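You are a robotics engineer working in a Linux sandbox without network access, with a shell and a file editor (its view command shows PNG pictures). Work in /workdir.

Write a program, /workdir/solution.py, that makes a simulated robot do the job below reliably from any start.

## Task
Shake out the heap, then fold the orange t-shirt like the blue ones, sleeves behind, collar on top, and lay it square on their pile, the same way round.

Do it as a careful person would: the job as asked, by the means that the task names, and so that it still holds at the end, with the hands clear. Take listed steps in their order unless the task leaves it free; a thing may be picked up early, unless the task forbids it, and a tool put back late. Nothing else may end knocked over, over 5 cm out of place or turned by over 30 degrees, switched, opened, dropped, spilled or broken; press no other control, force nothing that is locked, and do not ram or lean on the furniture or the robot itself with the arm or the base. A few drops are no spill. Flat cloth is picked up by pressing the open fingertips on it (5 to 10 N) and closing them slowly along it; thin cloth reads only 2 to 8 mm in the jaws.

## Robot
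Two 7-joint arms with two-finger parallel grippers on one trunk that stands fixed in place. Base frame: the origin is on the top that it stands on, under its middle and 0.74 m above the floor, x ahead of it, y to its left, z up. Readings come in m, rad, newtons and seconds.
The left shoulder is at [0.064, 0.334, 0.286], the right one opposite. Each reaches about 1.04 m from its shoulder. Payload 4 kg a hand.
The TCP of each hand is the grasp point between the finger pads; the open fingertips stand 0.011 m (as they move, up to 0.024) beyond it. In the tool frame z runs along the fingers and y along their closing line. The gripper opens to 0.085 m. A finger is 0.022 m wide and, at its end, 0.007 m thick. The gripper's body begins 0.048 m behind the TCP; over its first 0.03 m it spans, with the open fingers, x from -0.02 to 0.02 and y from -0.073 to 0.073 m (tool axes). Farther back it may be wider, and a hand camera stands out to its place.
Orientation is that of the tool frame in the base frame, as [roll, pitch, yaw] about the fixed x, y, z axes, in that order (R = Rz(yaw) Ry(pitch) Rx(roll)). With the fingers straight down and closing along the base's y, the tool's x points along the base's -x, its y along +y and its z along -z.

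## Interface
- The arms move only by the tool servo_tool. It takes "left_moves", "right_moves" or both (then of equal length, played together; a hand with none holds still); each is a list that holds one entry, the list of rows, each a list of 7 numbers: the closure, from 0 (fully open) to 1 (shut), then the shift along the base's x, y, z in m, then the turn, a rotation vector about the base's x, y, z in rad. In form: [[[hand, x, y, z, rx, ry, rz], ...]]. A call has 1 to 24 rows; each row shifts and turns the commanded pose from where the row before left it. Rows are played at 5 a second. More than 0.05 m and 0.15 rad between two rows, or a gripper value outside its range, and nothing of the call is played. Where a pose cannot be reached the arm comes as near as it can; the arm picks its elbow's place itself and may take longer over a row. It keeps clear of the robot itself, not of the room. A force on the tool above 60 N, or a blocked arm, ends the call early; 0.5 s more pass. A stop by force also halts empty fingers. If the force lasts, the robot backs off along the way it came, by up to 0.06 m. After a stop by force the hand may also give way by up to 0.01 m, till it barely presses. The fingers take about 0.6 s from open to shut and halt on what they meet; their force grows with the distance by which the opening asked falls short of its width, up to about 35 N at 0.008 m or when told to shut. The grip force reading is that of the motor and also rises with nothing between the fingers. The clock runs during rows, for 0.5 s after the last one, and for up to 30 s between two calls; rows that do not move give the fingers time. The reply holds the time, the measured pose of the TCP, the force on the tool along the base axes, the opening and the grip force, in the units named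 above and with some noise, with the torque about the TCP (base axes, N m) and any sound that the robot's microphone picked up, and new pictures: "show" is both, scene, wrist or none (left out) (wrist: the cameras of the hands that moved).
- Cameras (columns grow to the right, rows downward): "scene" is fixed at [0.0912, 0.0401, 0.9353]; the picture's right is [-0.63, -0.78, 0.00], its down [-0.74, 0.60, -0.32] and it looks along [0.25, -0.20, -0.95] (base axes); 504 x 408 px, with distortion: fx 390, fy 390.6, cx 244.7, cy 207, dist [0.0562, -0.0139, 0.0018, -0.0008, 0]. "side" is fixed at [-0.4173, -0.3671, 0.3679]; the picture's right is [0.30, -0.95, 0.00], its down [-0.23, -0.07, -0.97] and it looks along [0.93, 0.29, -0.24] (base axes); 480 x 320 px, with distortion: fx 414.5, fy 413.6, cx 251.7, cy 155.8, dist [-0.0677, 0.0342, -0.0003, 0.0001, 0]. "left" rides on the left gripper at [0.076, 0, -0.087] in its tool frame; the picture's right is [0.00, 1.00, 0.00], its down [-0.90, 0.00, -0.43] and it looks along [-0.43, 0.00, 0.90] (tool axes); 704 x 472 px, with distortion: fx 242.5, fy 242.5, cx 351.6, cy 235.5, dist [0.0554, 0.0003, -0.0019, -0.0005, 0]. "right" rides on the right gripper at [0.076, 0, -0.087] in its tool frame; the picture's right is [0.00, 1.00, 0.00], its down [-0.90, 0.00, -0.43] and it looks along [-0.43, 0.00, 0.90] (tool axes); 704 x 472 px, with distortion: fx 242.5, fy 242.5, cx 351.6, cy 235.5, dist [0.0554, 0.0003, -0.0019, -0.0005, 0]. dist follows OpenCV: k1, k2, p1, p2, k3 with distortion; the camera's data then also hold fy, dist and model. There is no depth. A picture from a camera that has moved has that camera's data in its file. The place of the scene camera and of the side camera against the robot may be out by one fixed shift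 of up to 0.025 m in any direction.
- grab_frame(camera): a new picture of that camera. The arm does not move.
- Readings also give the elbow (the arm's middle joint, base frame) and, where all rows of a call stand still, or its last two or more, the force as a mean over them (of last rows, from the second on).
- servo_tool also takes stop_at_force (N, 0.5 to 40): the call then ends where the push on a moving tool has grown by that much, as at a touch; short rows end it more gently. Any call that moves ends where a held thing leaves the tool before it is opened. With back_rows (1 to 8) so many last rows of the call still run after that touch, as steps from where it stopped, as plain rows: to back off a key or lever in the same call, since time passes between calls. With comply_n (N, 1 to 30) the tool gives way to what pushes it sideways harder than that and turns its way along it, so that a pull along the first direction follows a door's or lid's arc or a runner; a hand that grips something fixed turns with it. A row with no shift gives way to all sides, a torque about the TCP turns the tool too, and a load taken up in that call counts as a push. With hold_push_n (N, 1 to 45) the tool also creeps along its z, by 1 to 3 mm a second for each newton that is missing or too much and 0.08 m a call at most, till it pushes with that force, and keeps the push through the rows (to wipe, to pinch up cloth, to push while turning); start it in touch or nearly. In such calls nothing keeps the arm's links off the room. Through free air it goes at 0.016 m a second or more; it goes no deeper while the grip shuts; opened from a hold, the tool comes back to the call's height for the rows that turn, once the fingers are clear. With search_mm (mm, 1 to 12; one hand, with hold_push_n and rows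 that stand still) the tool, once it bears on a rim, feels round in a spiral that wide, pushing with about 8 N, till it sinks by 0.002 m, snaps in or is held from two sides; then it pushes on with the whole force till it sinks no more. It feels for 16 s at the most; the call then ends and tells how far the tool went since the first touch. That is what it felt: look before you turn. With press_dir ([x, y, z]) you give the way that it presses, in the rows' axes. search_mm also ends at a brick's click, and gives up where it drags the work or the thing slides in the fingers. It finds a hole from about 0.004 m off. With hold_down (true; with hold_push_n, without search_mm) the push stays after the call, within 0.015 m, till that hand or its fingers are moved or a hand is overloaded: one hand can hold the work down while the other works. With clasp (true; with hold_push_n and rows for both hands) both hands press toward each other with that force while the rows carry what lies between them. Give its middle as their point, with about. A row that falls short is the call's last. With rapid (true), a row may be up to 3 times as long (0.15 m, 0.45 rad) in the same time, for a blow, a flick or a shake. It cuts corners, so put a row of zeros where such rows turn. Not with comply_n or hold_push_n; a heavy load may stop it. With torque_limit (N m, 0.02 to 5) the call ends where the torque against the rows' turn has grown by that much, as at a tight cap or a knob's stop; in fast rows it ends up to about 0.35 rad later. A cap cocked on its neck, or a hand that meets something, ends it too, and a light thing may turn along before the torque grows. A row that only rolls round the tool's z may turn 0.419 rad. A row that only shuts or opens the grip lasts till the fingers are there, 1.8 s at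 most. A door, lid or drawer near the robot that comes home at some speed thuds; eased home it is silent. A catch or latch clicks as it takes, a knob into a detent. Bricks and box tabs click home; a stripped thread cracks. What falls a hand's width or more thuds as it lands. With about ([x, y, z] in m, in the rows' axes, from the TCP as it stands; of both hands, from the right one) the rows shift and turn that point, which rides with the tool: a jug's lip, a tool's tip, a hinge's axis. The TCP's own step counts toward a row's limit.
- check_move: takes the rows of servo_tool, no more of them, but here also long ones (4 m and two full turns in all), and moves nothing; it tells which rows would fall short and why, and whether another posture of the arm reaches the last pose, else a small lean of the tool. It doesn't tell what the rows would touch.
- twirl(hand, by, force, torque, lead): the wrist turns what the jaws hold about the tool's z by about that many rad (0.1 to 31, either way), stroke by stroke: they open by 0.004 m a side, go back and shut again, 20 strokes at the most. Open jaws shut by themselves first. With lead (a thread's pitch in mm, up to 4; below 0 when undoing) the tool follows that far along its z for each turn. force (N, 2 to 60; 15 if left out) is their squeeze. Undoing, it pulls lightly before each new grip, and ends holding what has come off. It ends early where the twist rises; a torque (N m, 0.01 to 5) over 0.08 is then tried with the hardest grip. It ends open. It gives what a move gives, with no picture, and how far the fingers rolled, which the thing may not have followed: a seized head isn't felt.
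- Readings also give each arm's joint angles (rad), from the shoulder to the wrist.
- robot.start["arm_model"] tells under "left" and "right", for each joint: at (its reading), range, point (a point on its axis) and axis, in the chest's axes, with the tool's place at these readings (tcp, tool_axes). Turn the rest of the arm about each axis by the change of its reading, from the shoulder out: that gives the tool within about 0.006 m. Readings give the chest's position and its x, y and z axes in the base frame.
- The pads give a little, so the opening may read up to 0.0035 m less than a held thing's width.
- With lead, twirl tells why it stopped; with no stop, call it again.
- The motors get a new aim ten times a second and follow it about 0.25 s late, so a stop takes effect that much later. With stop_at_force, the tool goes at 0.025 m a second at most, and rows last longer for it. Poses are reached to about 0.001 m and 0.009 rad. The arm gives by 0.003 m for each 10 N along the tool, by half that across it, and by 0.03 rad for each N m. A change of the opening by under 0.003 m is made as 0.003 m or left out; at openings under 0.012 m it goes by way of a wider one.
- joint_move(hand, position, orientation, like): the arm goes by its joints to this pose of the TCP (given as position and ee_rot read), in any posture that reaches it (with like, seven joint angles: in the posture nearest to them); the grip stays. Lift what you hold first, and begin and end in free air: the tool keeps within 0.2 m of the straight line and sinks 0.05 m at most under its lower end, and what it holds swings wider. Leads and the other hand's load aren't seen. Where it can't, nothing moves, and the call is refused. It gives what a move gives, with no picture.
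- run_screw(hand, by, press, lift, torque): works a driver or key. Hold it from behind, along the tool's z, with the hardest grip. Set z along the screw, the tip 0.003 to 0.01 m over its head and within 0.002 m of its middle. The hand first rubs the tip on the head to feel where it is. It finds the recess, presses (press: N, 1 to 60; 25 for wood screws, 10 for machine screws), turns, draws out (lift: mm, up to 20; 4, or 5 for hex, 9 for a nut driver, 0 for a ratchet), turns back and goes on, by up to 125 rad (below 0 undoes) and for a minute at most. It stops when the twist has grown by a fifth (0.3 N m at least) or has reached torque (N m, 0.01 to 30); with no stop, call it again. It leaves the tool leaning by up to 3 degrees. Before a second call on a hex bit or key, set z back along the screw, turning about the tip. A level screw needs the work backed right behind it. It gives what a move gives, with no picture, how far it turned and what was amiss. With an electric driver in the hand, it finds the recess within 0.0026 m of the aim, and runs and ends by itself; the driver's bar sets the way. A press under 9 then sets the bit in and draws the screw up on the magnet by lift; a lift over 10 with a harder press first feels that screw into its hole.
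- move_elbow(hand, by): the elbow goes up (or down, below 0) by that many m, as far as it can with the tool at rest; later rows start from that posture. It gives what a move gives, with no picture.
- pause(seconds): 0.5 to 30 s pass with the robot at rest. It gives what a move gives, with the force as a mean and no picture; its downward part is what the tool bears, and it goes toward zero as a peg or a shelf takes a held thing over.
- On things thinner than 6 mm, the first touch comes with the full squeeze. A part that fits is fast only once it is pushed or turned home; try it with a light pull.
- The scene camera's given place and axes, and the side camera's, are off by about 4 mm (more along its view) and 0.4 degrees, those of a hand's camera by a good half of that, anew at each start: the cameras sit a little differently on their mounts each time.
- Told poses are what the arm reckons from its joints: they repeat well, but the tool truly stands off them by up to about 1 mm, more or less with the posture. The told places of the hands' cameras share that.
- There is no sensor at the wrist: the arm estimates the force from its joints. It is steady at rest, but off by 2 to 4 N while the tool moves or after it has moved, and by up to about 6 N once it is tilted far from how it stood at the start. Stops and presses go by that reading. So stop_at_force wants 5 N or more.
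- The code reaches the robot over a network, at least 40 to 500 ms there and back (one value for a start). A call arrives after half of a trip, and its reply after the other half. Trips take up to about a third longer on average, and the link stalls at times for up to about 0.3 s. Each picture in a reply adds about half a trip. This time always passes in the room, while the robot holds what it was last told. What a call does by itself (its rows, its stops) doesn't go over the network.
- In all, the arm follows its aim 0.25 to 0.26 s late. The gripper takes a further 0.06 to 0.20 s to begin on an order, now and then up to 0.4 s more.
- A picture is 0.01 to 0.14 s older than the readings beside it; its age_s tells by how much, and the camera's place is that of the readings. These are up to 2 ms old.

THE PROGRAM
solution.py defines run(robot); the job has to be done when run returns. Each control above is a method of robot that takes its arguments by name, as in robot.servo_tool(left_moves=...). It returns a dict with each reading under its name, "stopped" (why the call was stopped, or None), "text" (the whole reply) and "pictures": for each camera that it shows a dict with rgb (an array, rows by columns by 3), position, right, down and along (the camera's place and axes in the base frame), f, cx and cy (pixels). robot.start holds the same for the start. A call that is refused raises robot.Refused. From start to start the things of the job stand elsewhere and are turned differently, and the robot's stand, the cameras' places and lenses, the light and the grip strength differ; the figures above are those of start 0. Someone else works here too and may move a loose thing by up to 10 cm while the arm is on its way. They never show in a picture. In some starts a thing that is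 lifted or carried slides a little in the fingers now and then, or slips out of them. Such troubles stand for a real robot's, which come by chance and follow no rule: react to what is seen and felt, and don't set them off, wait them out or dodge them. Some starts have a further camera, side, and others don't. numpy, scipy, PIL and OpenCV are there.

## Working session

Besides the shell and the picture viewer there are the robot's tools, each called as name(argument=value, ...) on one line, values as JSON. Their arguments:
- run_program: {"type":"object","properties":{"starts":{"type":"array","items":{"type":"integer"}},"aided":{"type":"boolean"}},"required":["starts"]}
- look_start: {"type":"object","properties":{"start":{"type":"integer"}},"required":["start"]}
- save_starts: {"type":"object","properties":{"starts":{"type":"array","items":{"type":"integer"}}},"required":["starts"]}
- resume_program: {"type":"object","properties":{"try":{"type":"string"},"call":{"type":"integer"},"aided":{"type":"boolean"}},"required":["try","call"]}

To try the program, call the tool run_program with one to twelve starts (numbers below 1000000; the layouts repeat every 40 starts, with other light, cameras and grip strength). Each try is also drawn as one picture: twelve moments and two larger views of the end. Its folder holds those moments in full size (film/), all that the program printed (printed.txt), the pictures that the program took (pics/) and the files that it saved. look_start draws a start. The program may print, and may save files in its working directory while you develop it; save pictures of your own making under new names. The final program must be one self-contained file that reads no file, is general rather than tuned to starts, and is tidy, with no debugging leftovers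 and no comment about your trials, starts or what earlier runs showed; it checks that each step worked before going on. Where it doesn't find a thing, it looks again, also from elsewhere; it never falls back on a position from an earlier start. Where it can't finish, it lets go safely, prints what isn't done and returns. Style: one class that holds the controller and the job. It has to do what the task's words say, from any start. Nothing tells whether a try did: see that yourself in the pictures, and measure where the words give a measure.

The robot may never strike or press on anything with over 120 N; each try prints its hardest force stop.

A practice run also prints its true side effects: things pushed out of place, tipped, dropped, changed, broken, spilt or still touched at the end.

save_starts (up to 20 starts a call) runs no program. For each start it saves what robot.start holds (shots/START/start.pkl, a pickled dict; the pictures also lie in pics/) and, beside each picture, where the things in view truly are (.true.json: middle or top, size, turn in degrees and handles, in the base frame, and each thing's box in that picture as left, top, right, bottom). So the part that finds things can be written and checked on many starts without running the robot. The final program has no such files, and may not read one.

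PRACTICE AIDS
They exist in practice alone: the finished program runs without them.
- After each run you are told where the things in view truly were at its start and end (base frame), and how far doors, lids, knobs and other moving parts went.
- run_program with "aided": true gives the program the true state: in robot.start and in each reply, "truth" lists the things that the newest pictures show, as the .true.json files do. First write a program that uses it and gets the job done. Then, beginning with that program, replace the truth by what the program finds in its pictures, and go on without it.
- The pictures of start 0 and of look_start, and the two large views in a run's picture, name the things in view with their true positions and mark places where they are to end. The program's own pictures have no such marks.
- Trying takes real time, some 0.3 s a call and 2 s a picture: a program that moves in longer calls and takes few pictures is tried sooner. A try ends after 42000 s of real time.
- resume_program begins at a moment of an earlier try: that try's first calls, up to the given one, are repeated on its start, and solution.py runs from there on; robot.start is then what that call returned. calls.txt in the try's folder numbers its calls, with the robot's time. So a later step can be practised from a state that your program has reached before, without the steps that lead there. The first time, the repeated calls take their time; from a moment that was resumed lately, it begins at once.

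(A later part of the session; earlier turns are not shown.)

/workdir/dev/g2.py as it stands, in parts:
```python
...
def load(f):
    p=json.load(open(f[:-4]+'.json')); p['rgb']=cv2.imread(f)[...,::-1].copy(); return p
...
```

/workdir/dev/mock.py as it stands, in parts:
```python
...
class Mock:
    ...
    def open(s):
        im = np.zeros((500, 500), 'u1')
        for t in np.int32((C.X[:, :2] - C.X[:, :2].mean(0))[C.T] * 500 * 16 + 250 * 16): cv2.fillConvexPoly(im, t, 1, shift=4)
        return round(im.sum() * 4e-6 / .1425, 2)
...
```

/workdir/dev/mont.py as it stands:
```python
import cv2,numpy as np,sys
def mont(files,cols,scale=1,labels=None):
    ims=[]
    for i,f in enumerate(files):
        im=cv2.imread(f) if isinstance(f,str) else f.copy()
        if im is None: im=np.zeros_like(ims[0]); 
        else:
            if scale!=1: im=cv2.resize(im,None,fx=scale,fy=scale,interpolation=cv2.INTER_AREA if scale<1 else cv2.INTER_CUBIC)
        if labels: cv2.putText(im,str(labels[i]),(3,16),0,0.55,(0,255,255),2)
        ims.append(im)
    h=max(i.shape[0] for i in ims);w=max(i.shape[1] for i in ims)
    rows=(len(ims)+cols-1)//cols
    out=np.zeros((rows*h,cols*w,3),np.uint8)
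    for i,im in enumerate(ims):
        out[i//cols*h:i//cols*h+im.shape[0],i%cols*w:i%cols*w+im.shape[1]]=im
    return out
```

```bash
cd /workdir; cat dev/e4.py | head -150; cat dev/sh2.py
```

```text
MOCK = False
VAR = {0.0146: "HO.a", 0.0446: "HO.b", 0.0848: "HO.side", 0.0787: "HO.d", 0.0587: "CO.a", 0.0934: "CO.drag", 0.0644: "CO.carry", 0.0559: "UL.a", 0.0234: "FU.a", 0.0221: "CO.fold", 0.0568: "HO.c", 0.0168: "UL.low"}
class Exp(Base2):
    edge = 0.61
    def park(self, h): return np.array([0.36, 0.5 if h == "left" else -0.5, 0.33])
    def near_yaw(self, h, p, a, fixed=False):
        hd = ang(p[:2] - SH[h]); return hd + (np.clip(wrap(a - hd), -2.7, 2.7) if fixed else wrap(2 * (a - hd)) / 2)
    def look(self, c, tag, h="right"):
        p = np.array([min(c[0] + 0.06, 0.45), c[1], 0.42]); o = OTHER[h]
        up = lambda k: W(np.r_[self.pos(k)[:2], max(0.2, self.pos(k)[2])])
        self.fast({h: [up(h), W(p, 0.0, 0, lean=(0, 0))], o: [up(o), W(self.park(o), 0.0, 0, lean=(0, 0))]})
        self.rows({h: [[0] * 7]})
        im = top(self.snap(h)[0], 0.005 if h == "right" else 0.055); self.save(im, tag); self.say("looked " + tag)
        for k in (h, o):
            if abs(self.last[k + "_joint angles"][2]) > 0.3: self.posture(k, self.pos(k), 0.0)
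        m = orange(im); white = (im.min(-1) > 0.8 * im.max(-1)) & (im.min(-1) > 170) & (cv2.dilate(m.astype("u1"), np.ones((41, 41))) > 0)
        return blob((m | white) & (GX < self.edge), c)
    def film(self, tag):
        if time.time() - self.t0 > 9000: raise RuntimeError("out of time")
        if MOCK: self.robot.shot(tag)
        else: self.save(self.snap("side")[0]["rgb"], "s" + tag)
        self.say(tag)
    def pinch(self, at, w=0.06, fixed=False, lean=None, inward=None, z=0.0, still=0.0):
        """still = 1: the inner finger stays at the given point"""
        at = {h: (np.array(g[:2]), self.near_yaw(h, g, a, fixed)) for h, (g, a) in at.items()}
        L = {h: vec(a) * (lean or 0) for h, (g, a) in at.items()}
        for tries in range(3):
            t = lean or 0; z0, z1 = z + (reachout(w) + 0.002) * np.cos(t) + .008 * np.sin(t), z + 0.0255 * np.cos(t) + .008 * np.sin(t)
            off = {h: vec(a) * .022 * np.sin(t) for h, (g, a) in at.items()}
            out = {h: -perp(vec(a)) * np.sign(perp(vec(a)) @ inward[h]) * still * w / 2 for h, (g, a) in at.items()}
            if not tries: self.fast({h: [W(np.r_[g + out[h] + off[h], 0.13], a, closure(w), lean=L[h])] for h, (g, a) in at.items()})
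            self.path({h: [W(np.r_[g + out[h] + off[h], z + 0.05], a, closure(w)), W(np.r_[g + out[h] + off[h], z0], n=2)] + [W(np.r_[g + off[h] + out[h] * (1 - k / 5) + vec(a) * 0.0008 * (-1) ** k, z0 + (z1 - z0) * np.sqrt(k / 5)], g=closure(w * (1 - k / 5))) for k in range(1, 6)] + [W(np.r_[g + off[h], z1], n=2)] for h, (g, a) in at.items()})
            if self.last["stopped"]: self.path({h: [W(np.r_[g, z1 + .004], a, 1, 4)] for h, (g, a) in at.items()})
            self.say(f"pinched w{w} still {still}")
            if self.view:
                for h, p in zip(at, self.snap(*at)): self.save(p["rgb"][100:420, 190:510], "p" + h[0])
            at = {h: (g + inward[h] * (0.008 if not still or tries else 0), a) for h, (g, a) in at.items() if self.last[h + "_grip_width"] < 0.0012}
            if not at: break
            w = min(0.08, w + 0.012); still = 0; self.log("EMPTY", list(at))
            self.path({h: [W(np.r_[self.pos(h)[:2], z + 0.05], g=closure(w), n=3)] for h in at})
    def release(self, hands=HANDS, away=(0, 0), w=0.03):
        self.path({h: [W(self.pos(h) + [0, 0, 0.004], g=closure(w), n=3), W(self.pos(h) + np.r_[np.array(away) * .6, 0.012], n=2), W(self.pos(h) + np.r_[away, 0.07])] for h in hands})
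    def lay2(self, span, drop, end, d, tag, shake=False):
        n = perp(d) * np.sign(d[0]); side = {"left": 1, "right": -1}
        def P(h, back, z): return np.r_[end - d * back + side[h] * n * span / 2, z]
        turn = wrap(ang(n) - ang(self.pos("left") - self.pos("right")))
        self.go({h: [W(np.r_[self.pos(h)[:2], 0.08]), W(P(h, drop + 0.02, drop + 0.08), self.yaw(h) + turn)] for h in HANDS}); self.say("hang")
        if shake: self.go({h: [W(P(h, drop + 0.02, drop + z)) for z in (.15, .05, .15, .07)] for h in HANDS}, step=0.12, turn=0.4, rapid=True)
        self.film("hang")
        self.go({h: [W(P(h, drop - 0.08, drop - 0.03)), W(P(h, 0.04, 0.06)), W(P(h, 0, 0.032))] for h in HANDS})
        self.release(w=0.04); self.say("laid")
        return self.look(end - d * drop / 2, tag)
    def corner(self, pts, k, inset=0.022):
        near = pts[np.linalg.norm(pts - k, axis=1) < 0.06]
        out = unit(k - near.mean(0))
        return k - inset * out, ang(out)
    def tips(self, pts, pair, inset):
        K = np.array(self.truth["own_corners"])[:, :2]
        g = [self.corner(pts, k, inset) for k in sorted([K[i] for i in pair], key=lambda k: -k[1])]
        self.pinch(dict(zip(HANDS, g)), inward={h: -vec(a[1]) for h, a in zip(HANDS, g)})
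        return np.linalg.norm(g[0][0] - g[1][0])
    def flatten(self):
        self.view = False; c = np.array([0.371, -0.108])
        for h in HANDS: self.posture(h, self.park(h), 0.0)
        pts = self.look(c, "heap")
        k = np.array(self.truth["own_corners"][3][:2]); c = pts.mean(0)
        tip = pts[np.argmax(np.linalg.norm(pts - c, axis=1) - 2 * np.maximum(np.linalg.norm(pts - k, axis=1) - .05, 0))]
        h, o, s, mid = "right", "left", -1, np.array([0.36, -0.108])
        g = self.corner(pts, tip, 0.016); self.pinch({h: g}, .05, inward={h: -vec(g[1])})
        def P(y, z): return np.r_[mid + [0, s * y], z]
        for it in range(5):
            self.go({h: [W(np.r_[self.pos(h)[:2], 0.15]), W(P(-0.2, 0.53), self.near_yaw(h, P(0, 0), self.yaw(h)) if it == 0 else None)]})
            if it != 1: self.go({h: [W(P(-0.2, z)) for z in (.42, .54, .42, .52)]}, step=0.13, turn=0.4, rapid=True)
            self.go({h: [W(P(-0.1, 0.38)), W(P(0.17, 0.08)), W(P(0.21, 0.055))], o: [W(), W(np.r_[0.42, mid[1] - s * 0.23, 0.3], 0.0, 0), W()]})
            im = top(self.snap(o)[0], 0.005); self.save(im, "rope"); self.say("rope")
            pts = blob(orange(im) & (GX < self.edge), mid); d = np.linalg.norm(pts - self.pos(h)[:2], axis=1)
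            if self.last[h + "_grip_width"] < .0012: self.log("LOST"); self.path({h: [W(self.pos(h) + [0, 0, .1], g=0)]}); d *= .5
            g = self.corner(pts, pts[np.argmax(d)], .018)
            span = d.max() - .018; self.log("span", span)
            if span < .2: self.release([h], w=.05); self.fast({h: [W(self.park(h), 0.0, 0)]})
            self.pinch({o: g}, .05, inward={o: -vec(g[1])})
            if span > 0.365: break
            if span >= .2: self.release([h], w=.05); self.fast({h: [W(np.r_[self.pos(h)[:2], .25], g=0), W(self.park(h), 0.0)]})
            h, o, s = o, h, -s
        pts = self.lay2(span + 0.035, 0.27, np.array([0.51, mid[1]]), np.array([1.0, 0]), "diam", True)
        for it in range(4):
            K = np.array(self.truth["own_corners"])[:, :2]; cont = cv2.convexHull(pts.astype("f4"))
            depth = [cv2.pointPolygonTest(cont, tuple(map(float, k)), True) for k in K]; self.log("depth", np.round(depth, 3))
            if max(depth[:2]) < (0.025 if it == 0 else 0.07) and np.linalg.norm(K[0] - K[1]) > 0.2:
                self.tips(pts, (0, 1), 0.016)
                far = (K[1, 1] > K[0, 1]) != self.v.startswith("FU")
                if self.v.startswith("FU"): far = far
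                self.far = far
                pts = self.lay2(0.292, 0.40, np.array([0.185, -0.08] if far else [0.585, -0.1]), -vec(-.14) if far else vec(-.1), "flat", it > 1)
                if self.truth["lies_open"] > 0.8: break
            else:
                d = self.tips(pts, (2, 3), 0.022)
                pts = self.lay2(max(0.41, d), 0.3, np.array([0.54, mid[1]]), np.array([1.0, 0]), "sleeves", True)
        return pts
    def frame(self, pts, ey):
        """shirt's axes from its outline"""
        ey = unit(ey)
        for it in range(2):
            Q = np.c_[pts @ -perp(ey), pts @ ey]; y0 = np.percentile(Q[:, 1], 1); L = np.percentile(Q[:, 1], 99.5) - y0
            ys = np.linspace(.04, .21 if L > .3 and np.ptp(Q[:, 0]) > .27 else L - .05, 8); m = [(lambda x: (x.min() + x.max()) / 2)(Q[abs(Q[:, 1] - y0 - y) < .004, 0]) for y in ys]
            k, b = np.polyfit(ys, m, 1)
            if it == 0: ey = unit(ey - perp(ey) * np.clip(k, -.15, .15))
        self.ey, self.ex = ey, -perp(ey); self.O = self.ex * np.mean(m) + ey * y0
        return self.local(pts)
    def local(self, pts): return np.c_[(pts - self.O) @ self.ex, (pts - self.O) @ self.ey]
    def P(self, x, y, z): return np.r_[self.O + self.ex * x + self.ey * y, z]
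    def relook(self, tag, y=0.21): 
        pts = self.look(self.P(0, y, 0)[:2], tag); self.pts = pts
        if MOCK: self.robot.film.append(self.robot.topview())
        Q = self.local(pts); self.log("  extent", Q.min(0).round(3), Q.max(0).round(3)); return Q
    def xs(self, Q, y): x = Q[abs(Q[:, 1] - y) < .008, 0]; return x.min(), x.max()
    def ys(self, Q, x): y = Q[abs(Q[:, 0] - x) < .008, 1]; return y.min(), y.max()
    def along(self, a, b):
        """hands for two points on a line that runs away from the robot"""
        pa, pb = self.P(*a, 0), self.P(*b, 0); near, far = (a, b) if pa[0] < pb[0] else (b, a)
        return {"left": near, "right": far} if min(pa, pb, key=lambda p: p[0])[1] < -0.06 else {"right": near, "left": far}
    def across(self, a, b): return dict(zip(HANDS, sorted((a, b), key=lambda q: -self.P(*q, 0)[1])))
    def side(self, Q, s, f, w, inset, k, pitch, still):
        i = (s + 1) // 2; xe = self.xs(Q, 0.035)[i]; xm = self.xs(Q, 0.15)[i]
        hem = (xe - s * inset, self.ys(Q, xe - s * .025)[0] + 0.02)
        U = Q[Q[:, 1] > .2]; t = U[np.argmax(U @ [s * .93, .37])]; y = t[1] - 0.024; sl = (self.xs(Q, y)[i] - s * inset, y)
        K = self.along(hem, sl); line = xm - s * (0.157 - f - (1 - still) * w * .3); self.log("side", s, np.round(hem, 3), np.round(sl, 3), line)
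        self.pinch({h: (self.P(*q, 0), ang(self.ey)) for h, q in K.items()}, w, inward={h: -s * self.ex for h in K}, still=still)
        self.go({h: [W(self.P(line + (x - line) * np.cos(a), y, .026 + abs(x - line) * k * np.sin(a) + .014 * a / np.pi), lean=-s * self.ex * pitch * a / np.pi) for a in np.linspace(0, np.pi, 9)[1:]] for h, (x, y) in K.items()})
        self.film("side"); self.release(away=-s * self.ex * 0.012)
        return self.relook("side")
    def under(self, Q, s, f):
        i = (s + 1) // 2; line = self.xs(Q, 0.15)[i] - s * (0.157 - f); lo, hi = self.ys(Q, line)
        K = self.along((line, lo + .02), (line, hi - .025))
        self.pinch({h: (self.P(*q, 0), ang(self.ey)) for h, q in K.items()}, .05, inward={h: -s * self.ex for h in K})
        self.go({h: [W(self.P(x - s * dx, y, z), n=2) for dx, z in ((.02, .07), (.08, .15), (.12, .18), (.08, .14), (.03, .07), (-.01, .036))] for h, (x, y) in K.items()})
        self.film("under"); self.release(); return self.relook("under")
    def ends(self, Q, end, inset, xin, w, lean=0.15, across=False, still=1):
        """pinch two corners of the low (0) or high (1) end"""
        sg = 1 if end else -1; yb = self.ys(Q, np.median(Q[:, 0]))[end] - sg * 0.05; lo, hi = self.xs(Q, yb)
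        K = self.across(*[(x, self.ys(Q, x + (np.sign((lo + hi) / 2 - x) * .015 if across else 0))[end] - sg * inset) for x in (lo + xin, hi - xin)])
        out = {h: self.ex * np.sign(q[0] - (lo + hi) / 2) for h, q in K.items()}; self.log("ends", {h: np.round(q, 3) for h, q in K.items()})
        if across: self.pinch({h: (self.P(*q, 0), 0.0 + wrap(2 * ang(self.ey)) / 2) for h, q in K.items()}, w, inward={h: -out[h] for h in K}, still=still); self.leans = {h: np.zeros(2) for h in HANDS}
        else: self.pinch({h: (self.P(*q, 0), ang(out[h])) for h, q in K.items()}, w, True, lean, inward={h: -sg * self.ey for h in K}, still=still)
        return K, {h: o * lean for h, o in out.items()}
    def half(self, K, L, y1, k, pitch):
        y0 = np.mean([q[1] for q in K.values()]); d = self.ey * np.sign(y1 - y0)
        self.go({h: [W(self.P(x, (y0 + y1) / 2 + (y0 - y1) / 2 * np.cos(a) + (y - y0) * (1 - a / np.pi), .026 + k * np.sin(a) + .022 * a / np.pi), lean=L[h] + d * pitch * a / np.pi) for a in np.linspace(0, np.pi, 15)[1:]] for h, (x, y) in K.items()})
        self.film("half"); self.release(away=d * 0.012)
        return self.relook("half", y1 + (y0 - y1) / 4)
"""sh2.py run regex out starts scale cols: all pictures of tries, cropped round the shirt"""
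import sys,glob,re; sys.path.insert(0,'/workdir/dev')
from mont import *
run,pat,out=sys.argv[1:4]; S=sys.argv[4].split(',') if sys.argv[4]!='all' else sorted([d.split('start')[1] for d in glob.glob(f'/workdir/runs/{run}_start*')],key=int)
sc=float(sys.argv[5]); cols=int(sys.argv[6]); wrap=len(sys.argv)>7; N=290; tiles=[]
for s in S:
    r=[]
    for f in sorted(glob.glob(f'/workdir/runs/{run}_start{s}/m*.png'),key=lambda f:int(re.search(r'/m(\d+)',f)[1])):
        if not re.search(pat,f.split('/')[-1]): continue
        im=cv2.imread(f); a=im.astype(int); m=((a[...,2]>1.7*a[...,0])&(a[...,2]>110)).astype('u1'); m=cv2.morphologyEx(m,cv2.MORPH_OPEN,np.ones((5,5)))
        n,l,st,c=cv2.connectedComponentsWithStats(m); k=1+np.argmax(st[1:,4]) if n>1 else 0; x,y=st[k,:2]+st[k,2:4]//2
        im=cv2.copyMakeBorder(im,N,N,N,N,0)[y+N//2:y+N//2+N,x+N//2:x+N//2+N].copy()
        cv2.putText(im,s+' '+f.split('/')[-1][1:-4],(3,20),0,.7,(0,255,255),2); r.append(im)
    tiles+=r if wrap else r+[np.zeros((N,N,3),'u1')]*(-len(r)%cols)
cv2.imwrite(f'/workdir/v/{out}.png',mont(tiles,cols,sc))
```

```bash
cd /workdir; cat dev/h1.py; python3 dev/h1.py 2>&1 | cut -c1-260 | head -70
```

```text
import pickle,sys,re,glob,collections
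C=collections.Counter()
for d in sorted(glob.glob(f'/workdir/runs/{sys.argv[1]}_start*')):
    H=pickle.load(open(d+'/hist.pkl','rb')); n=0
    for i,(k,kw,r) in enumerate(H):
        t=r.get('text','')
        if k=='grab_frame': continue
        L=[l for l in t.split('\n') if not re.match(r'^(t|left_|right_|chest|truth|picture)',l) and l.strip()]
        s=' | '.join(L)
        if re.search('short|reach|clear|limit|block|left the|collid|touch|near',s):
            n+=1
            if n<7: print(d.split('start')[1],i+1,k,s[:420])
Traceback (most recent call last):
  File "/workdir/dev/h1.py", line 3, in <module>
    for d in sorted(glob.glob(f'/workdir/runs/{sys.argv[1]}_start*')):
                                               ~~~~~~~~^^^
IndexError: list index out of range
```

```bash
cd /workdir; cat dev/ds.py dev/v3.py dev/v4.py dev/h4.py; sed -n 150,220p dev/e4.py
```

```text
"""Replay of saved pictures through the present code."""
import sys,glob,re,pickle,json,os; sys.path.insert(0,'/workdir/dev')
from core import *; from mont import mont; from g2 import load, proj
class R:
    def grab_frame(s,camera): return {'pictures':{camera:s.pic}}
_r=R(); _r.start=pickle.load(open('/workdir/shots/32/start.pkl','rb')); F=ShirtFolder(_r)
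def px(p): i=(np.asarray(p)-GRID[0,0])/CELL; return (int(699-i[1]),int(499-i[0]))
def frames(d):
    H=pickle.load(open(d+'/hist.pkl','rb')); fs=[f for f in sorted(glob.glob(d+'/pics/*.png')) if '/000_' not in f]
    G=[]; last={}
    for i,(k,kw,r) in enumerate(H):
        last={**last,**r}
        if k=='grab_frame': G.append((i+1,kw['camera'],last))
    log=open(d+'/log.txt').read(); looks={int(m[1]):m[2] for m in re.finditer(r'#(\d+)\] looked (\w+)',log)}
    m=re.search(r'pile \[ ?(\S+) +(\S+) *\] (\S+) \[(\S+) +(\S+) *\]',log); v=[float(x) for x in m.groups()]
    F.pile=Pile(np.array(v[:2]),towards(np.radians(v[2])),np.array(v[3:])); F.edge_distance=np.load(d+'/edge.npy').astype(float); F.tint={}
    out=[]
    for (n,c,r),f in zip(G,fs):
        assert c in f,(c,f)
        out.append(dict(n=n,cam=c,r=r,f=f,tag=looks.get(n),truth=next((t for t in r.get('truth') or [] if 'orange' in t['name']),None),all=r.get('truth')))
    for e in out[:3]: see(e,0.)
    return out
def see(e,height=None):
    _r.pic=load(e['f']); F.reading=e['r']; F.at={h:F.measured(h) for h in HANDS}; return F.view(e['cam'],height)
def cloth(v):
    mask,star=F.shirt_mask(v); return Cloth(mask,GRID[mask],GRID[mask&~ndimage.binary_erosion(mask)],star,v)
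from ds import *
T=[];D=[]
for d in sorted(glob.glob(f'/workdir/runs/{sys.argv[1]}_start*')):
    s=d.split('start')[1]; E=frames(d); log=open(d+'/log.txt').read()
    for e in E:
        if e['tag'] not in('diam','sleeves','flat','swap'): continue
        pre=log[:log.index(f"#{e['n']}] looked")]; m=re.findall(r"\(\[(\S+), (\S+)\], (-?\d+), (-?\d)\)",pre)[-1]; drag=towards(np.radians(int(m[2])))
        v=see(e); c=cloth(v)
        D.append(dict(s=s,n=e['n'],tag=e['tag'],drag=drag,mask=c.mask,star=c.star,rgb=v.rgb,seen=v.seen,truth=e['truth'],pile=F.pile,edge=F.edge_distance.astype('f2')))
pickle.dump(D,open(f'/workdir/dev/looks{sys.argv[1]}.pkl','wb'))
from ds import *
T=[]
for run in sys.argv[1:]:
  for e in pickle.load(open(f'/workdir/dev/looks{run}.pkl','rb')):
    mask=e['mask']; c=Cloth(mask,GRID[mask],GRID[mask&~ndimage.binary_erosion(mask)],e['star'],View(e['rgb'],e['seen'],*[None]*4)); F.pile=e['pile']; F.edge_distance=e['edge'].astype(float)
    sh=F.recognise(c,e['drag']); o=e['rgb'][::-1,::-1,::-1].copy()
    for p in c.outline: o[px(p)[::-1]]=255
    for k,col in ((sh.corners,(0,0,255)),(sh.cuffs,(255,0,0))):
        for i,p in enumerate(k):
            if p is not None: cv2.circle(o,px(p),8,col,1+i)
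    t=e['truth']
    if t:
        for i,q in enumerate(t['own_corners']): cv2.putText(o,'ABCD'[i],tuple(np.add(px(q[:2]),(-4,4))),0,.45,(0,0,0),1)
        cv2.putText(o,'n',tuple(np.add(px(t['neck'][:2]),(-4,4))),0,.45,(0,0,0),1)
    m=np.clip(px(c.points.mean(0)),160,(540,340)); o=o[m[1]-160:m[1]+160,m[0]-160:m[0]+160].copy()
    cv2.arrowedLine(o,(290,290),tuple(np.int32((290,290)-25*e['drag'][::-1])),(255,255,255),1)
    cv2.putText(o,f"{e['s']} {e['tag']} m{sh.match:.2f} {sh.face_up} a{area(mask):.3f}",(3,16),0,.55,(0,255,255),2); T.append(o)
cv2.imwrite('/workdir/v/a.png',mont(T,7,.88))
from ds import *
for run in sys.argv[1:]:
  for e in pickle.load(open(f'/workdir/dev/looks{run}.pkl','rb')):
    log=open(f"/workdir/runs/{run}_start{e['s']}/log.txt").read(); pre=log[:log.index(f"#{e['n']}] looked")]
    m=re.findall(r"plan (\S+) .*\(\[(\S+), (\S+)\], (-?\d+), (-?\d)\)",pre)[-1]; end=np.array([float(m[1]),float(m[2])]); t=e['truth']
    P=local(end,e['drag'],np.array(t['own_corners']+[t['neck']])[:,:2]); Q=local(end,e['drag'],GRID[e['mask']])
    rgb=e['rgb'].astype('f4'); sh=np.log(cv2.GaussianBlur(rgb,(3,3),0)+8); w=sh[...,0]-sh[...,2]; inner=~grown(~e['mask'],.008); med=np.median(w[inner])
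    A,B,N=np.array(t['own_corners'][0][:2]),np.array(t['own_corners'][1][:2]),np.array(t['neck'][:2]); u,v=B-A,N-A
    print(e['s'],e['tag'],'cost',m[0],'end',end,m[3],P.round(2).tolist(),'box',Q.min(0).round(2),Q.max(0).round(2),'sliver',[int((inner&(w<k*med)).sum()) for k in(.5,.65,.8)],'up' if u[0]*v[1]-u[1]*v[0]>0 else 'down')
        return self.relook("half", y1 + (y0 - y1) / 4)
    def G(self, x, y, z): return np.r_[self.pc + self.py * y + perp(self.py) * -x, z]
    def onto(self, L, length, end, d, pitch=0.0, zend=0.088):
        """hang from both hands and drag along d (+1: toward the robot) to the pile's y = end"""
        a, b = self.pos("left"), self.pos("right"); half = np.linalg.norm(a - b) / 2 + .003; X = {"left": half, "right": -half}
        turn = wrap(ang(self.G(1, 0, 0) - self.G(0, 0, 0)) - ang(a - b)); top = length + .03
        self.go({h: [W(self.pos(h) + [0, 0, .03], n=2), W(self.pos(h) + np.r_[(self.pts.mean(0) - (a + b)[:2] / 2) * 1.2, top + .04], n=7, lean=L[h])] for h in HANDS}); self.film("lift")
        self.go({h: [W(self.G(X[h], end - d * (length + .03), top + .06), self.yaw(h) + turn, n=10), W(n=2)] for h in HANDS}); self.film("over")
        self.go({h: [W(self.G(X[h], end - d * (length + .01), top + .02), n=2), W(self.G(X[h], end - d * length * .55, top * .55 + .045), n=4), W(self.G(X[h], end - d * .03, zend + .012), n=4, lean=L[h] + self.py * d * pitch), W(self.G(X[h], end, zend), n=2)] for h in HANDS})
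        self.film("down"); self.release(away=self.py * d * .015, w=.04)
    def fold(self, pts, ey):
        self.view = not MOCK; v = self.v; Q = self.frame(pts, ey); self.log("frame", self.O, self.ey)
        if v.startswith("FU"):
            for s in (1, -1): Q = self.under(Q, s, .092)
        else:
            par = {"HO.a": (.04, .026, .7, .4, 1), "HO.b": (.04, .006, .7, .0, 0), "HO.c": (.03, .026, .9, .4, 1), "HO.d": (.035, .02, .7, 0, 1), "CO.a": (.04, .01, .6, .3, 0), "UL.a": (.03, .02, .8, .3, 1), "HO.side": (.04, .032, .8, .3, 1)}.get(v, (.036, .026, .7, .3, 1))
            for s in (1, -1): Q = self.side(Q, s, {"HO.b": .1, "HO.d": .1, "UL.a": .1}.get(v, .094), *par)
        Q = self.frame(self.pts, self.ey); top = Q[:, 1].max(); self.log("strip", top, [np.round(self.xs(Q, y), 3) for y in (.03, .12, .21, .3, .36)])
        if v.startswith("HO"):
            dep = {"HO.b": .02, "HO.c": .03}.get(v, .026); K, L = self.ends(Q, 0, dep, .022, .04); y1 = self.ys(Q, .07)[1] - dep - {"HO.a": .012, "HO.d": .02}.get(v, .0)
            Q = self.half(K, L, y1, .12, .25)
            if v == "HO.side": K, L = self.ends(Q, 1, .018, .03, .05, across=True); self.onto(L, .2, .075, 1)
            else:
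                dep, w, still = {"HO.a": (.04, .06, 1), "HO.b": (.01, .06, 0), "HO.c": (.03, .05, 1), "HO.d": (.05, .06, 1)}[v]
                K, L = self.ends(Q, 1, dep, .022, w, still=still); self.onto(L, .21 - max(dep, .03), .105 - max(dep, .03), 1, .3)
        if v.startswith("CO"):
            K, L = self.ends(Q, 1, .035, {"CO.a": .038, "CO.drag": .03}.get(v, .024), .05)
            Q = self.half(K, L, .04, {"CO.a": .06, "CO.drag": .09, "CO.fold": .04}.get(v, .14), .25)
            if v == "CO.a": K, L = self.ends(Q, 0, .04, .022, .06); self.onto(L, .17, .065, 1, .3)
            if v == "CO.fold": K, L = self.ends(Q, 1, .03, .02, .05); self.slide(K, .0)
            if v == "CO.drag":
                s = 1 if self.ex[1] > 0 else -1; lo, hi = self.ys(Q, 0.06 * s); K = self.along(*[(self.xs(Q, y)[(s + 1) // 2] - s * .03, y) for y in (lo + .025, hi - .025)])
                self.pinch({h: (self.P(*q, 0), 0.0) for h, q in K.items()}, .05, inward={h: -s * self.ex for h in K}, still=1); self.slide(K, .0)
            if v == "CO.carry":
                y = (Q[:, 1].min() + Q[:, 1].max()) / 2; lo, hi = self.xs(Q, y); K = self.across((lo + .022, y), (hi - .022, y))
                self.pinch({h: (self.P(*q, 0), 0.0) for h, q in K.items()}, .045, inward={h: -np.sign(q[0]) * self.ex for h, q in K.items()}, still=1); self.slide(K, .06)
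        if v.startswith("UL"):
            K, L = self.ends(Q, 1, .035, .03, .05); half = np.linalg.norm(self.pos("left") - self.pos("right")) / 2 + .003; X = {"left": half, "right": -half}; d = 1 if self.far else -1
            turn = wrap(ang(self.G(1, 0, 0) - self.G(0, 0, 0)) - ang(self.pos("left") - self.pos("right")))
            self.go({h: [W(self.pos(h) + [0, 0, .03], n=2), W(self.P(K[h][0], .2, .28), n=7), W(self.P(K[h][0], .1, .48), n=5)] for h in HANDS}); self.film("lift")
            self.go({h: [W(self.G(X[h], d * .13, .48), self.yaw(h) + turn, n=10), W(n=2)] for h in HANDS}); self.film("over")
            way = ((.12, .44), (0, .34), (-.11, .24), (-.09, .21), (0, .16), (.05, .11), (.07, .088)) if v == "UL.a" else ((.13, .44), (0, .33), (-.13, .23), (-.09, .17), (0, .11), (.07, .09))
            self.go({h: [W(self.G(X[h], d * y, z), n=3) for y, z in way[:3]] for h in HANDS}); self.film("mid")
            self.go({h: [W(self.G(X[h], d * y, z), n=3) for y, z in way[3:]] for h in HANDS}); self.film("down"); self.release(away=self.py * d * .015, w=.04)
        if v.startswith("FU"):
            lo, hi = self.xs(Q, .2); K = self.across((lo + .02, .2), (hi - .02, .2)); out = {h: self.ex * np.sign(q[0] - (lo + hi) / 2) for h, q in K.items()}
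            self.pinch({h: (self.P(*q, 0), ang(out[h])) for h, q in K.items()}, .05, True, .15, {h: -o for h, o in out.items()}); d = 1 if self.far else -1
            self.onto({h: o * .15 for h, o in out.items()}, .22, d * .10, d)
        self.look(self.pc, "end", "left")
        if MOCK: self.robot.film.append(self.robot.topview(self.pc))
    def slide(self, K, lift):
        Q = self.local(self.pts); c = (Q.min(0) + Q.max(0)) / 2; sg = -np.sign(self.ey @ self.py); ey = -self.py * sg; ex = -perp(ey); turn = wrap(ang(ey) - ang(self.ey))
        T = {h: self.pc + ex * (q[0] - c[0]) + ey * (q[1] - c[1]) for h, q in K.items()}; z = .095 + lift
        self.go({h: [W(np.r_[self.pos(h)[:2] + unit(T[h] - self.pos(h)[:2]) * .02, z], n=4), W(np.r_[(self.pos(h)[:2] * .35 + T[h] * .65), z], self.yaw(h) + turn, n=9)] for h in HANDS}); self.film("slide")
        self.go({h: [W(np.r_[T[h], z], n=6), W(np.r_[T[h], .086], n=3)] for h in HANDS}); self.film("down"); self.release(w=.04)
    def job(self):
        self.v = VAR.get(round(self.robot.start["left_position"][1], 4), "HO.a"); self.log("variant", self.v); print(self.v)
        self.pc, self.py = np.array([0.427, 0.242]), vec(np.radians(174))
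        pts = self.flatten(); K = np.array(self.truth["own_corners"])[:, :2]
        self.fold(pts, np.array(self.truth["neck"][:2]) - K[:2].mean(0))
def run(robot):
    e = Exp(robot)
    try: e.job()
    except Exception:
        import traceback; e.log(traceback.format_exc()); print("error")
```

```bash
cd /workdir; python3 dev/h1.py 009 2>&1 | cut -c1-420 | head -60; python3 - <<'E'
import pickle
H=pickle.load(open('runs/009_start20/hist.pkl','rb'))
k,kw,r=H[165]
print(k,{a:(len(b[0]) if 'moves' in a else b) for a,b in kw.items()}); print({a:b for a,b in r.items() if a not in('truth',)})
E
```

```text
1 161 servo_tool right hand out of reach, approached as far as the arm can: row 1 (row 1: joint 6 at its end (1 is at the shoulder); short by 0.005 m and 0.0 rad) | left joints allow a turn about the tool's z of: [2.094, -4.189] | right joints allow a turn about the tool's z of: [0.873, -5.585]
1 180 servo_tool right hand out of reach, approached as far as the arm can: row 1 (row 1: joint 6 at its end (1 is at the shoulder); short by 0.009 m and 0.0 rad) | left joints allow a turn about the tool's z of: [3.491, -2.618] | right joints allow a turn about the tool's z of: [3.84, -2.443]
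1 199 servo_tool right hand out of reach, approached as far as the arm can: row 1 (row 1: joint 6 at its end (1 is at the shoulder); short by 0.008 m and 0.0 rad) | left joints allow a turn about the tool's z of: [3.665, -2.618] | right joints allow a turn about the tool's z of: [4.014, -2.443]
12 32 servo_tool left hand out of reach, approached as far as the arm can: row 2 (row 2: the arm would meet the other arm; short by 0.093 m and 0.279 rad) | left joints allow a turn about the tool's z of: [2.094, 0.0] | right joints allow a turn about the tool's z of: [3.491, -2.443]
12 70 servo_tool right hand out of reach, approached as far as the arm can: row 1 (row 1: joint 6 at its end (1 is at the shoulder); short by 0.018 m and 0.0 rad) | right joints allow a turn about the tool's z of: [1.396, -4.712]
12 111 servo_tool right hand out of reach, approached as far as the arm can: row 1 (row 1: joint 6 at its end (1 is at the shoulder); short by 0.02 m and 0.0 rad) | right joints allow a turn about the tool's z of: [1.571, -4.712]
12 137 servo_tool right hand out of reach, approached as far as the arm can: row 1 (row 1: joint 6 at its end (1 is at the shoulder); short by 0.025 m and 0.0 rad) | right joints allow a turn about the tool's z of: [0.524, -5.585]
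13 26 servo_tool left joints allow a turn about the tool's z of: [4.363, -2.618] | right joints allow a turn about the tool's z of: [3.142, -2.793] | stops so far: 1, the hardest at 71 N | stopped in row 10 (left hand): the force on the tool passed its limit at 71 N (the readings are from after the stop); the commanded pose is now the measured one
13 28 servo_tool left joints allow a turn about the tool's z of: [4.189, -2.793] | right joints allow a turn about the tool's z of: [3.142, -2.793] | stops so far: 2, the hardest at 71 N | stopped in row 4 (left hand): the force on the tool passed its limit at 60 N (the readings are from after the stop); the commanded pose is now the measured one
13 93 servo_tool left hand out of reach, approached as far as the arm can: row 1 (row 1: joint 6 at its end (1 is at the shoulder); short by 0.015 m and 0.0 rad) | left joints allow a turn about the tool's z of: [5.411, -0.698] | stops so far: 2, the hardest at 71 N
20 166 servo_tool left hand out of reach, approached as far as the arm can: row 1 (row 1: the arm would meet the other arm; short by 0.022 m and 0.0 rad) | left joints allow a turn about the tool's z of: [1.745, -2.269] | right joints allow a turn about the tool's z of: [0.175, -2.094]
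29 61 servo_tool left hand out of reach, approached as far as the arm can: row 4 (row 4: the arm would meet the robot's body; short by 0.009 m and 0.0 rad) | left joints allow a turn about the tool's z of: [0.873, -0.698] | right joints allow a turn about the tool's z of: [2.793, -4.712]
29 73 servo_tool left hand out of reach, approached as far as the arm can: row 1 (row 1: the arm would meet the robot's body; short by 0.008 m and 0.0 rad) | left joints allow a turn about the tool's z of: [0.0, -0.349]
29 77 servo_tool left hand out of reach, approached as far as the arm can: row 1 (row 1: the arm would meet the robot's body; short by 0.015 m and 0.0 rad) | left joints allow a turn about the tool's z of: [3.316, -1.047]
29 80 servo_tool left hand out of reach, approached as far as the arm can: row 2 (row 2: the arm would meet the robot's body; short by 0.003 m and 0.0 rad) | left joints allow a turn about the tool's z of: [2.094, -0.175]
29 81 servo_tool left hand out of reach, approached as far as the arm can: row 1 (row 1: the arm would meet the robot's body; short by 0.015 m and 0.0 rad) | left joints allow a turn about the tool's z of: [2.094, -0.175]
3 38 servo_tool right hand out of reach, approached as far as the arm can: row 1 (row 1: joint 6 at its end (1 is at the shoulder); short by 0.012 m and 0.0 rad) | right joints allow a turn about the tool's z of: [2.967, -3.316]
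3 77 servo_tool right hand out of reach, approached as far as the arm can: row 6 (row 6: the arm would meet the robot's body; short by 0.032 m and 0.052 rad) | left joints allow a turn about the tool's z of: [1.745, -5.585] | right joints allow a turn about the tool's z of: [0.0, 0.0]
3 97 servo_tool right hand out of reach, approached as far as the arm can: row 1 (row 1: joint 6 at its end (1 is at the shoulder); short by 0.012 m and 0.0 rad) | right joints allow a turn about the tool's z of: [0.698, -5.411]
3 131 servo_tool right hand out of reach, approached as far as the arm can: row 1 (row 1: joint 6 at its end (1 is at the shoulder); short by 0.012 m and 0.0 rad) | right joints allow a turn about the tool's z of: [0.698, -5.411]
3 161 servo_tool right hand out of reach, approached as far as the arm can: row 1 (row 1: joint 6 at its end (1 is at the shoulder); short by 0.012 m and 0.0 rad) | right joints allow a turn about the tool's z of: [0.698, -5.411]
3 176 servo_tool right hand out of reach, approached as far as the arm can: row 1 (row 1: joint 6 at its end (1 is at the shoulder); short by 0.012 m and 0.0 rad) | right joints allow a turn about the tool's z of: [1.047, -5.061]
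32 79 servo_tool left joints allow a turn about the tool's z of: [6.109, -1.571] | right joints allow a turn about the tool's z of: [1.745, -6.283] | stops so far: 1, the hardest at 72 N | stopped in row 2 (right hand): the force on the tool passed its limit at 72 N (the readings are from after the stop); the commanded pose is now the measured one
32 202 servo_tool right hand out of reach, approached as far as the arm can: row 3 (row 3: joint 6 at its end (1 is at the shoulder); short by 0.009 m and 0.0 rad) | left joints allow a turn about the tool's z of: [1.047, -5.236] | right joints allow a turn about the tool's z of: [1.745, -4.363] | stops so far: 1, the hardest at 72 N
34 1 servo_tool left hand out of reach, approached as far as the arm can: row 7 (row 7: joint 6, 7 at its end (1 is at the shoulder); short by 0.007 m and 0.14 rad) | left joints allow a turn about the tool's z of: [0.0, -6.283] | right joints allow a turn about the tool's z of: [5.411, -1.745]
34 5 servo_tool left hand out of reach, approached as far as the arm can: row 2 (row 2: joint 6, 7 at its end (1 is at the shoulder); short by 0.033 m and 0.332 rad) | left joints allow a turn about the tool's z of: [0.0, -6.283] | right joints allow a turn about the tool's z of: [5.236, -1.92]
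34 7 servo_tool left hand out of reach, approached as far as the arm can: row 2 (row 2: joint 6, 7 at its end (1 is at the shoulder); short by 0.022 m and 0.279 rad) | left joints allow a turn about the tool's z of: [0.0, -6.283] | right joints allow a turn about the tool's z of: [5.236, -1.92]
39 88 servo_tool right hand out of reach, approached as far as the arm can: row 1 (row 1: joint 6 at its end (1 is at the shoulder); short by 0.021 m and 0.0 rad) | right joints allow a turn about the tool's z of: [0.698, -5.411]
39 103 servo_tool right hand out of reach, approached as far as the arm can: row 1 (row 1: joint 6 at its end (1 is at the shoulder); short by 0.018 m and 0.0 rad) | right joints allow a turn about the tool's z of: [1.745, -4.363]
6 61 servo_tool left hand out of reach, approached as far as the arm can: row 10 (row 10: the arm would meet the robot's body; short by 0.015 m and 0.017 rad) | left joints allow a turn about the tool's z of: [2.967, -2.269] | right joints allow a turn about the tool's z of: [4.189, -4.712]
6 140 servo_tool left hand out of reach, approached as far as the arm can: row 10 (row 10: the arm would meet the robot's body; short by 0.017 m and 0.017 rad) | left joints allow a turn about the tool's z of: [2.967, -2.094] | right joints allow a turn about the tool's z of: [4.189, -4.712]
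servo_tool {'right_moves': 14, 'left_moves': 14, 'rapid': True}
{'stopped': None, 'text': "t: 344.8\nleft_position: [0.046, 0.1425, 0.1479]\nleft_ee_rot: [-2.918, -0.072, 0.712]\nleft_force: [1.4, 0.7, -0.3]\nleft_moment: [-0.06, 0.15, 0.19]\nleft_grip_width: 0.0853\nleft_finger_force: 0.0\nleft_joint angles: [2.627, 0.422, 1.466, 2.374, -0.482, 1.031, -1.525]\nleft_elbow: [-0.0889, 0.2331, 0.6667]\nleft hand out of reach, approached as far as the arm can: row 1 (row 1: the arm would meet the other arm; short by 0.022 m and 0.0 rad)\nright_position: [0.3168, 0.1791, 0.1704]\nright_ee_rot: [-3.068, 0.155, 2.203]\nright_force: [1.7, -0.1, 0.2]\nright_moment: [0.09, 0.27, 0.03]\nright_grip_width: 0.0853\nright_finger_force: 0.0\nright_joint angles: [1.412, 0.878, 0.599, 1.049, -0.33, 1.447, 1.288]\nright_elbow: [0.1181, -0.0091, 0.552]\nleft joints allow a turn about the tool's z of: [1.745, -2.269]\nright joints allow a turn about the tool's z of: [0.175, -2.094]\nchest position: [0.0001, 0.0, 0.2858]\nchest axes: [[1.0, 0.0, 0.0], [0.0, 1.0, 0.0], [0.0, 0.0, 1.0]]", 't': 344.8, 'left_position': [0.046, 0.1425, 0.1479], 'left_ee_rot': [-2.918, -0.072, 0.712], 'left_force': [1.4, 0.7, -0.3], 'left_moment': [-0.06, 0.15, 0.19], 'left_grip_width': 0.0853, 'left_finger_force': 0.0, 'left_joint angles': [2.627, 0.422, 1.466, 2.374, -0.482, 1.031, -1.525], 'left_elbow': [-0.0889, 0.2331, 0.6667], 'left hand out of reach, approached as far as the arm can': 'row 1 (row 1: the arm would meet the other arm; short by 0.022 m and 0.0 rad)', 'right_position': [0.3168, 0.1791, 0.1704], 'right_ee_rot': [-3.068, 0.155, 2.203], 'right_force': [1.7, -0.1, 0.2], 'right_moment': [0.09, 0.27, 0.03], 'right_grip_width': 0.0853, 'right_finger_force': 0.0, 'right_joint angles': [1.412, 0.878, 0.599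, 1.049, -0.33, 1.447, 1.288], 'right_elbow': [0.1181, -0.0091, 0.552], "left joints allow a turn about the tool's z of": [1.745, -2.269], "right joints allow a turn about the tool's z of": [0.175, -2.094], 'chest position': [0.0001, 0.0, 0.2858], 'chest axes': [[1.0, 0.0, 0.0], [0.0, 1.0, 0.0], [0.0, 0.0, 1.0]]}
```

```bash
cd /workdir; ls runs/008_start*/ | head -60; grep -l "UL" runs/008_start*/log.txt; for f in $(grep -l "variant UL" runs/008_start*/log.txt); do echo $f; tail -32 $f | cut -c1-220; done
```

```text
runs/008_start112/:
calls.txt
film
film.png
hist.pkl
log.txt
m01_heap.png
m02_rope.png
m03_shang.png
m04_diam.png
m05_shang.png
m06_sleeves.png
m07_shang.png
m08_flat.png
m09_shang.png
m10_sleeves.png
m11_shang.png
m12_sleeves.png
m13_pr.png
m14_pl.png
m15_sside.png
m16_side.png
pics
printed.txt
solution.py

runs/008_start152/:
calls.txt
film
film.png
hist.pkl
log.txt
m01_heap.png
m02_rope.png
m03_shang.png
m04_diam.png
m05_shang.png
m06_sleeves.png
m07_shang.png
m08_flat.png
m09_pl.png
m10_pr.png
m11_sside.png
m12_side.png
m13_pr.png
m14_pl.png
m15_sside.png
m16_side.png
m17_pl.png
m18_pr.png
m19_shalf.png
m20_half.png
m21_pl.png
m22_pr.png
m23_slift.png
m24_sover.png
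m25_sdown.png
m26_end.png
pics
printed.txt
runs/008_start112/log.txt
runs/008_start192/log.txt
runs/008_start352/log.txt
runs/008_start432/log.txt
runs/008_start512/log.txt
runs/008_start352/log.txt
  SHORT left [0.36 0.5  0.33] [0.4169 0.0355 0.1106] [0.122, 0.585, -0.613, 1.981, 0.325, 0.442, -1.194]
  text: ['stops so far: 2']
   truth {'own_corners': [[0.404, 0.013, 0.019], [0.384, 0.096, 0.002], [0.518, 0.14, 0.001], [0.501, 0.085, 0.063]], 'neck': [0.633, 0.112, -0.007], 'lies_open': 0.24, 'top_z': 0.072}
[187.7 / 4396s] looked side l [0.4169, 0.0355, 0.1106] F[-0.8, 1.2, 0.1] w0.0303 r [0.5689, 0.0856, 0.1519] F[0.1, 0.2, 0.8] w0.0847
Traceback (most recent call last):
  File "solution.py", line 399, in run
    try: e.job()
         ~~~~~^^
  File "solution.py", line 396, in job
    self.fold(pts, np.array(self.truth["neck"][:2]) - K[:2].mean(0))
    ~~~~~~~~~^^^^^^^^^^^^^^^^^^^^^^^^^^^^^^^^^^^^^^^^^^^^^^^^^^^^^^^
  File "solution.py", line 353, in fold
    for s in (1, -1): Q = self.side(Q, s, {"HO.b": .1, "HO.d": .1, "UL.a": .1}.get(v, .094), *par)
                          ~~~~~~~~~^^^^^^^^^^^^^^^^^^^^^^^^^^^^^^^^^^^^^^^^^^^^^^^^^^^^^^^^^^^^^^^
  File "solution.py", line 318, in side
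    return self.relook("side")
           ~~~~~~~~~~~^^^^^^^^
  File "solution.py", line 300, in relook
    pts = self.look(self.P(0, y, 0)[:2], tag); self.pts = pts
  File "solution.py", line 202, in look
    if abs(self.last[k + "_joint angles"][2]) > 0.3: self.posture(k, self.pos(k), 0.0)
                                                     ~~~~~~~~~~~~^^^^^^^^^^^^^^^^^^^^^
  File "solution.py", line 98, in posture
    self.last = self.robot.joint_move(hand=h, position=[float(v) for v in p], orientation=[float(v) for v in tool(h, p, yaw).as_euler("xyz")], like=[float(v) for v in like])
                ~~~~~~~~~~~~~~~~~~~~~^^^^^^^^^^^^^^^^^^^^^^^^^^^^^^^^^^^^^^^^^^^^^^^^^^^^^^^^^^^^^^^^^^^^^^^^^^^^^^^^^^^^^^^^^^^^^^^^^^^^^^^^^^^^^^^^^^^^^^^^^^^^^^^^^^^^^^^^
Refused: it found no way there; nothing moved

runs/008_start512/log.txt
[107.4 / 1954s] pinched w0.036 still 1 l [0.1797, -0.2059, 0.0266] F[0.4, -1.5, 2.4] w0.0031 r [0.4314, -0.3101, 0.0278] F[-0.9, -1.0, 4.3] w0.0037
   truth {'own_corners': [[0.151, -0.203, 0.015], [0.192, 0.071, 0.012], [0.506, 0.018, 0.001], [0.434, -0.305, 0.0]], 'neck': [0.583, -0.143, 0.002], 'lies_open': 0.88, 'top_z': 0.029}
   truth {'own_corners': [[0.162, -0.145, 0.027], [0.192, 0.071, 0.012], [0.506, 0.018, 0.001], [0.462, -0.158, 0.015]], 'neck': [0.583, -0.142, 0.002], 'lies_open': 0.72, 'top_z': 0.038}
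[110.8 / 2072s] side l [0.1924, -0.1454, 0.0392] F[0.4, 0.0, 1.5] w0.0031 r [0.4623, -0.1434, 0.0376] F[-0.6, 0.3, -1.7] w0.0031
   truth {'own_corners': [[0.17, -0.124, 0.016], [0.192, 0.071, 0.012], [0.506, 0.018, 0.001], [0.458, -0.157, 0.019]], 'neck': [0.583, -0.142, 0.002], 'lies_open': 0.72, 'top_z': 0.029}
[117.9 / 2150s] looked side l [0.3612, 0.4986, 0.3301] F[-0.3, 0.3, 0.7] w0.0853 r [0.4482, -0.1185, 0.4191] F[-0.8, 0.4, -2.1] w0.0853
posture left [-0.51  0.09  0.    1.69  0.    1.36  0.51] [-0.562, 0.094, -0.058, 1.688, 0.009, 1.363, 0.503] 120.5
  extent [-0.202 -0.018] [0.099 0.419]
side -1 [-0.125  0.006] [-0.176  0.307] -0.09397456733724124
[125.6 / 2287s] pinched w0.036 still 1 l [0.5195, 0.0367, 0.03] F[1.2, 3.3, 8.8] w0.0068 r [0.2132, 0.045, 0.0266] F[-1.3, 1.0, 0.6] w0.0024
   truth {'own_corners': [[0.169, -0.123, 0.015], [0.194, 0.054, 0.02], [0.506, 0.017, 0.0], [0.458, -0.157, 0.019]], 'neck': [0.584, -0.142, 0.002], 'lies_open': 0.71, 'top_z': 0.029}
   truth {'own_corners': [[0.168, -0.125, 0.015], [0.18, -0.008, 0.035], [0.494, -0.093, 0.027], [0.458, -0.157, 0.019]], 'neck': [0.584, -0.142, 0.002], 'lies_open': 0.55, 'top_z': 0.035}
[128.2 / 2504s] side l [0.4835, -0.126, 0.0364] F[-0.3, 0.3, 1.6] w0.0024 r [0.1995, -0.0178, 0.0393] F[-0.7, 0.3, -0.1] w0.0024
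   truth {'own_corners': [[0.168, -0.125, 0.015], [0.174, -0.025, 0.017], [0.501, -0.086, 0.028], [0.457, -0.163, 0.02]], 'neck': [0.583, -0.142, 0.002], 'lies_open': 0.55, 'top_z': 0.031}
[136.4 / 2625s] looked side l [0.3603, 0.4993, 0.3305] F[1.2, 0.4, 0.7] w0.0847 r [0.4472, -0.1172, 0.4185] F[-0.6, -0.8, -0.7] w0.0853
posture left [-0.51  0.09  0.    1.69  0.    1.36  0.51] [-0.398, 0.084, 0.131, 1.695, -0.01, 1.363, 0.532] 138.9
  extent [-0.1   -0.022] [0.099 0.421]
strip 0.4260936268952064 [array([-0.096,  0.099]), array([-0.099,  0.099]), array([-0.097,  0.097]), array([-0.096,  0.096]), array([-0.094,  0.096])]
ends {'left': array([-0.064,  0.39 ]), 'right': array([0.065, 0.376])}
[145.8 / 2752s] pinched w0.05 still 1 l [0.5738, -0.0863, 0.0288] F[1.8, -1.4, 4.9] w0.0027 r [0.5348, -0.2154, 0.0294] F[1.0, 0.2, 5.4] w0.0041
   truth {'own_corners': [[0.168, -0.126, 0.015], [0.175, -0.025, 0.017], [0.503, -0.085, 0.028], [0.461, -0.159, 0.02]], 'neck': [0.575, -0.145, 0.005], 'lies_open': 0.54, 'top_z': 0.031}
   truth {'own_corners': [[0.251, -0.139, 0.054], [0.264, -0.071, 0.034], [0.249, -0.008, 0.307], [0.229, -0.138, 0.352]], 'neck': [0.302, -0.106, 0.431], 'lies_open': 0.09, 'top_z': 0.462}
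[150.2 / 2966s] lift l [0.285, -0.0323, 0.4764] F[-0.1, 1.2, 1.0] w0.002 r [0.2595, -0.157, 0.4766] F[-0.2, -1.6, -1.2] w0.0027
   truth {'own_corners': [[0.281, 0.211, 0.057], [0.276, 0.293, 0.038], [0.27, 0.356, 0.314], [0.256, 0.192, 0.357]], 'neck': [0.325, 0.251, 0.442], 'lies_open': 0.09, 'top_z': 0.468}
[154.1 / 3060s] over l [0.3046, 0.3263, 0.4809] F[1.3, -0.3, 1.7] w0.002 r [0.2908, 0.1852, 0.4812] F[-1.4, -0.9, -1.9] w0.0027
   truth {'own_corners': [[0.259, 0.205, 0.006], [0.268, 0.299, 0.002], [0.482, 0.333, 0.09], [0.498, 0.192, 0.116]], 'neck': [0.58, 0.224, 0.184], 'lies_open': 0.41, 'top_z': 0.215}
[158.0 / 3170s] mid l [0.5637, 0.2981, 0.2314] F[-0.2, 0.3, -0.1] w0.002 r [0.5476, 0.1589, 0.2301] F[-1.3, 0.2, -2.4] w0.0027
   truth {'own_corners': [[0.259, 0.205, 0.006], [0.268, 0.299, 0.002], [0.469, 0.333, 0.05], [0.441, 0.211, 0.056]], 'neck': [0.364, 0.255, 0.075], 'lies_open': 0.31, 'top_z': 0.093}
[161.5 / 3308s] down l [0.3649, 0.3193, 0.0882] F[1.3, 0.0, 1.9] w0.002 r [0.3513, 0.1785, 0.0888] F[-0.7, 1.2, 0.4] w0.0027
   truth {'own_corners': [[0.259, 0.205, 0.006], [0.268, 0.299, 0.002], [0.467, 0.333, 0.052], [0.444, 0.213, 0.052]], 'neck': [0.352, 0.257, 0.047], 'lies_open': 0.32, 'top_z': 0.082}
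[169.5 / 3407s] looked end l [0.4499, 0.2427, 0.4196] F[-1.0, 1.1, 0.7] w0.0853 r [0.3605, -0.4982, 0.3309] F[0.4, -0.6, -1.7] w0.0853
posture left [ 0.22  0.21  0.    1.26  0.    1.67 -0.22] [0.25, 0.206, 0.044, 1.265, -0.007, 1.667, -0.206] 176.2
```

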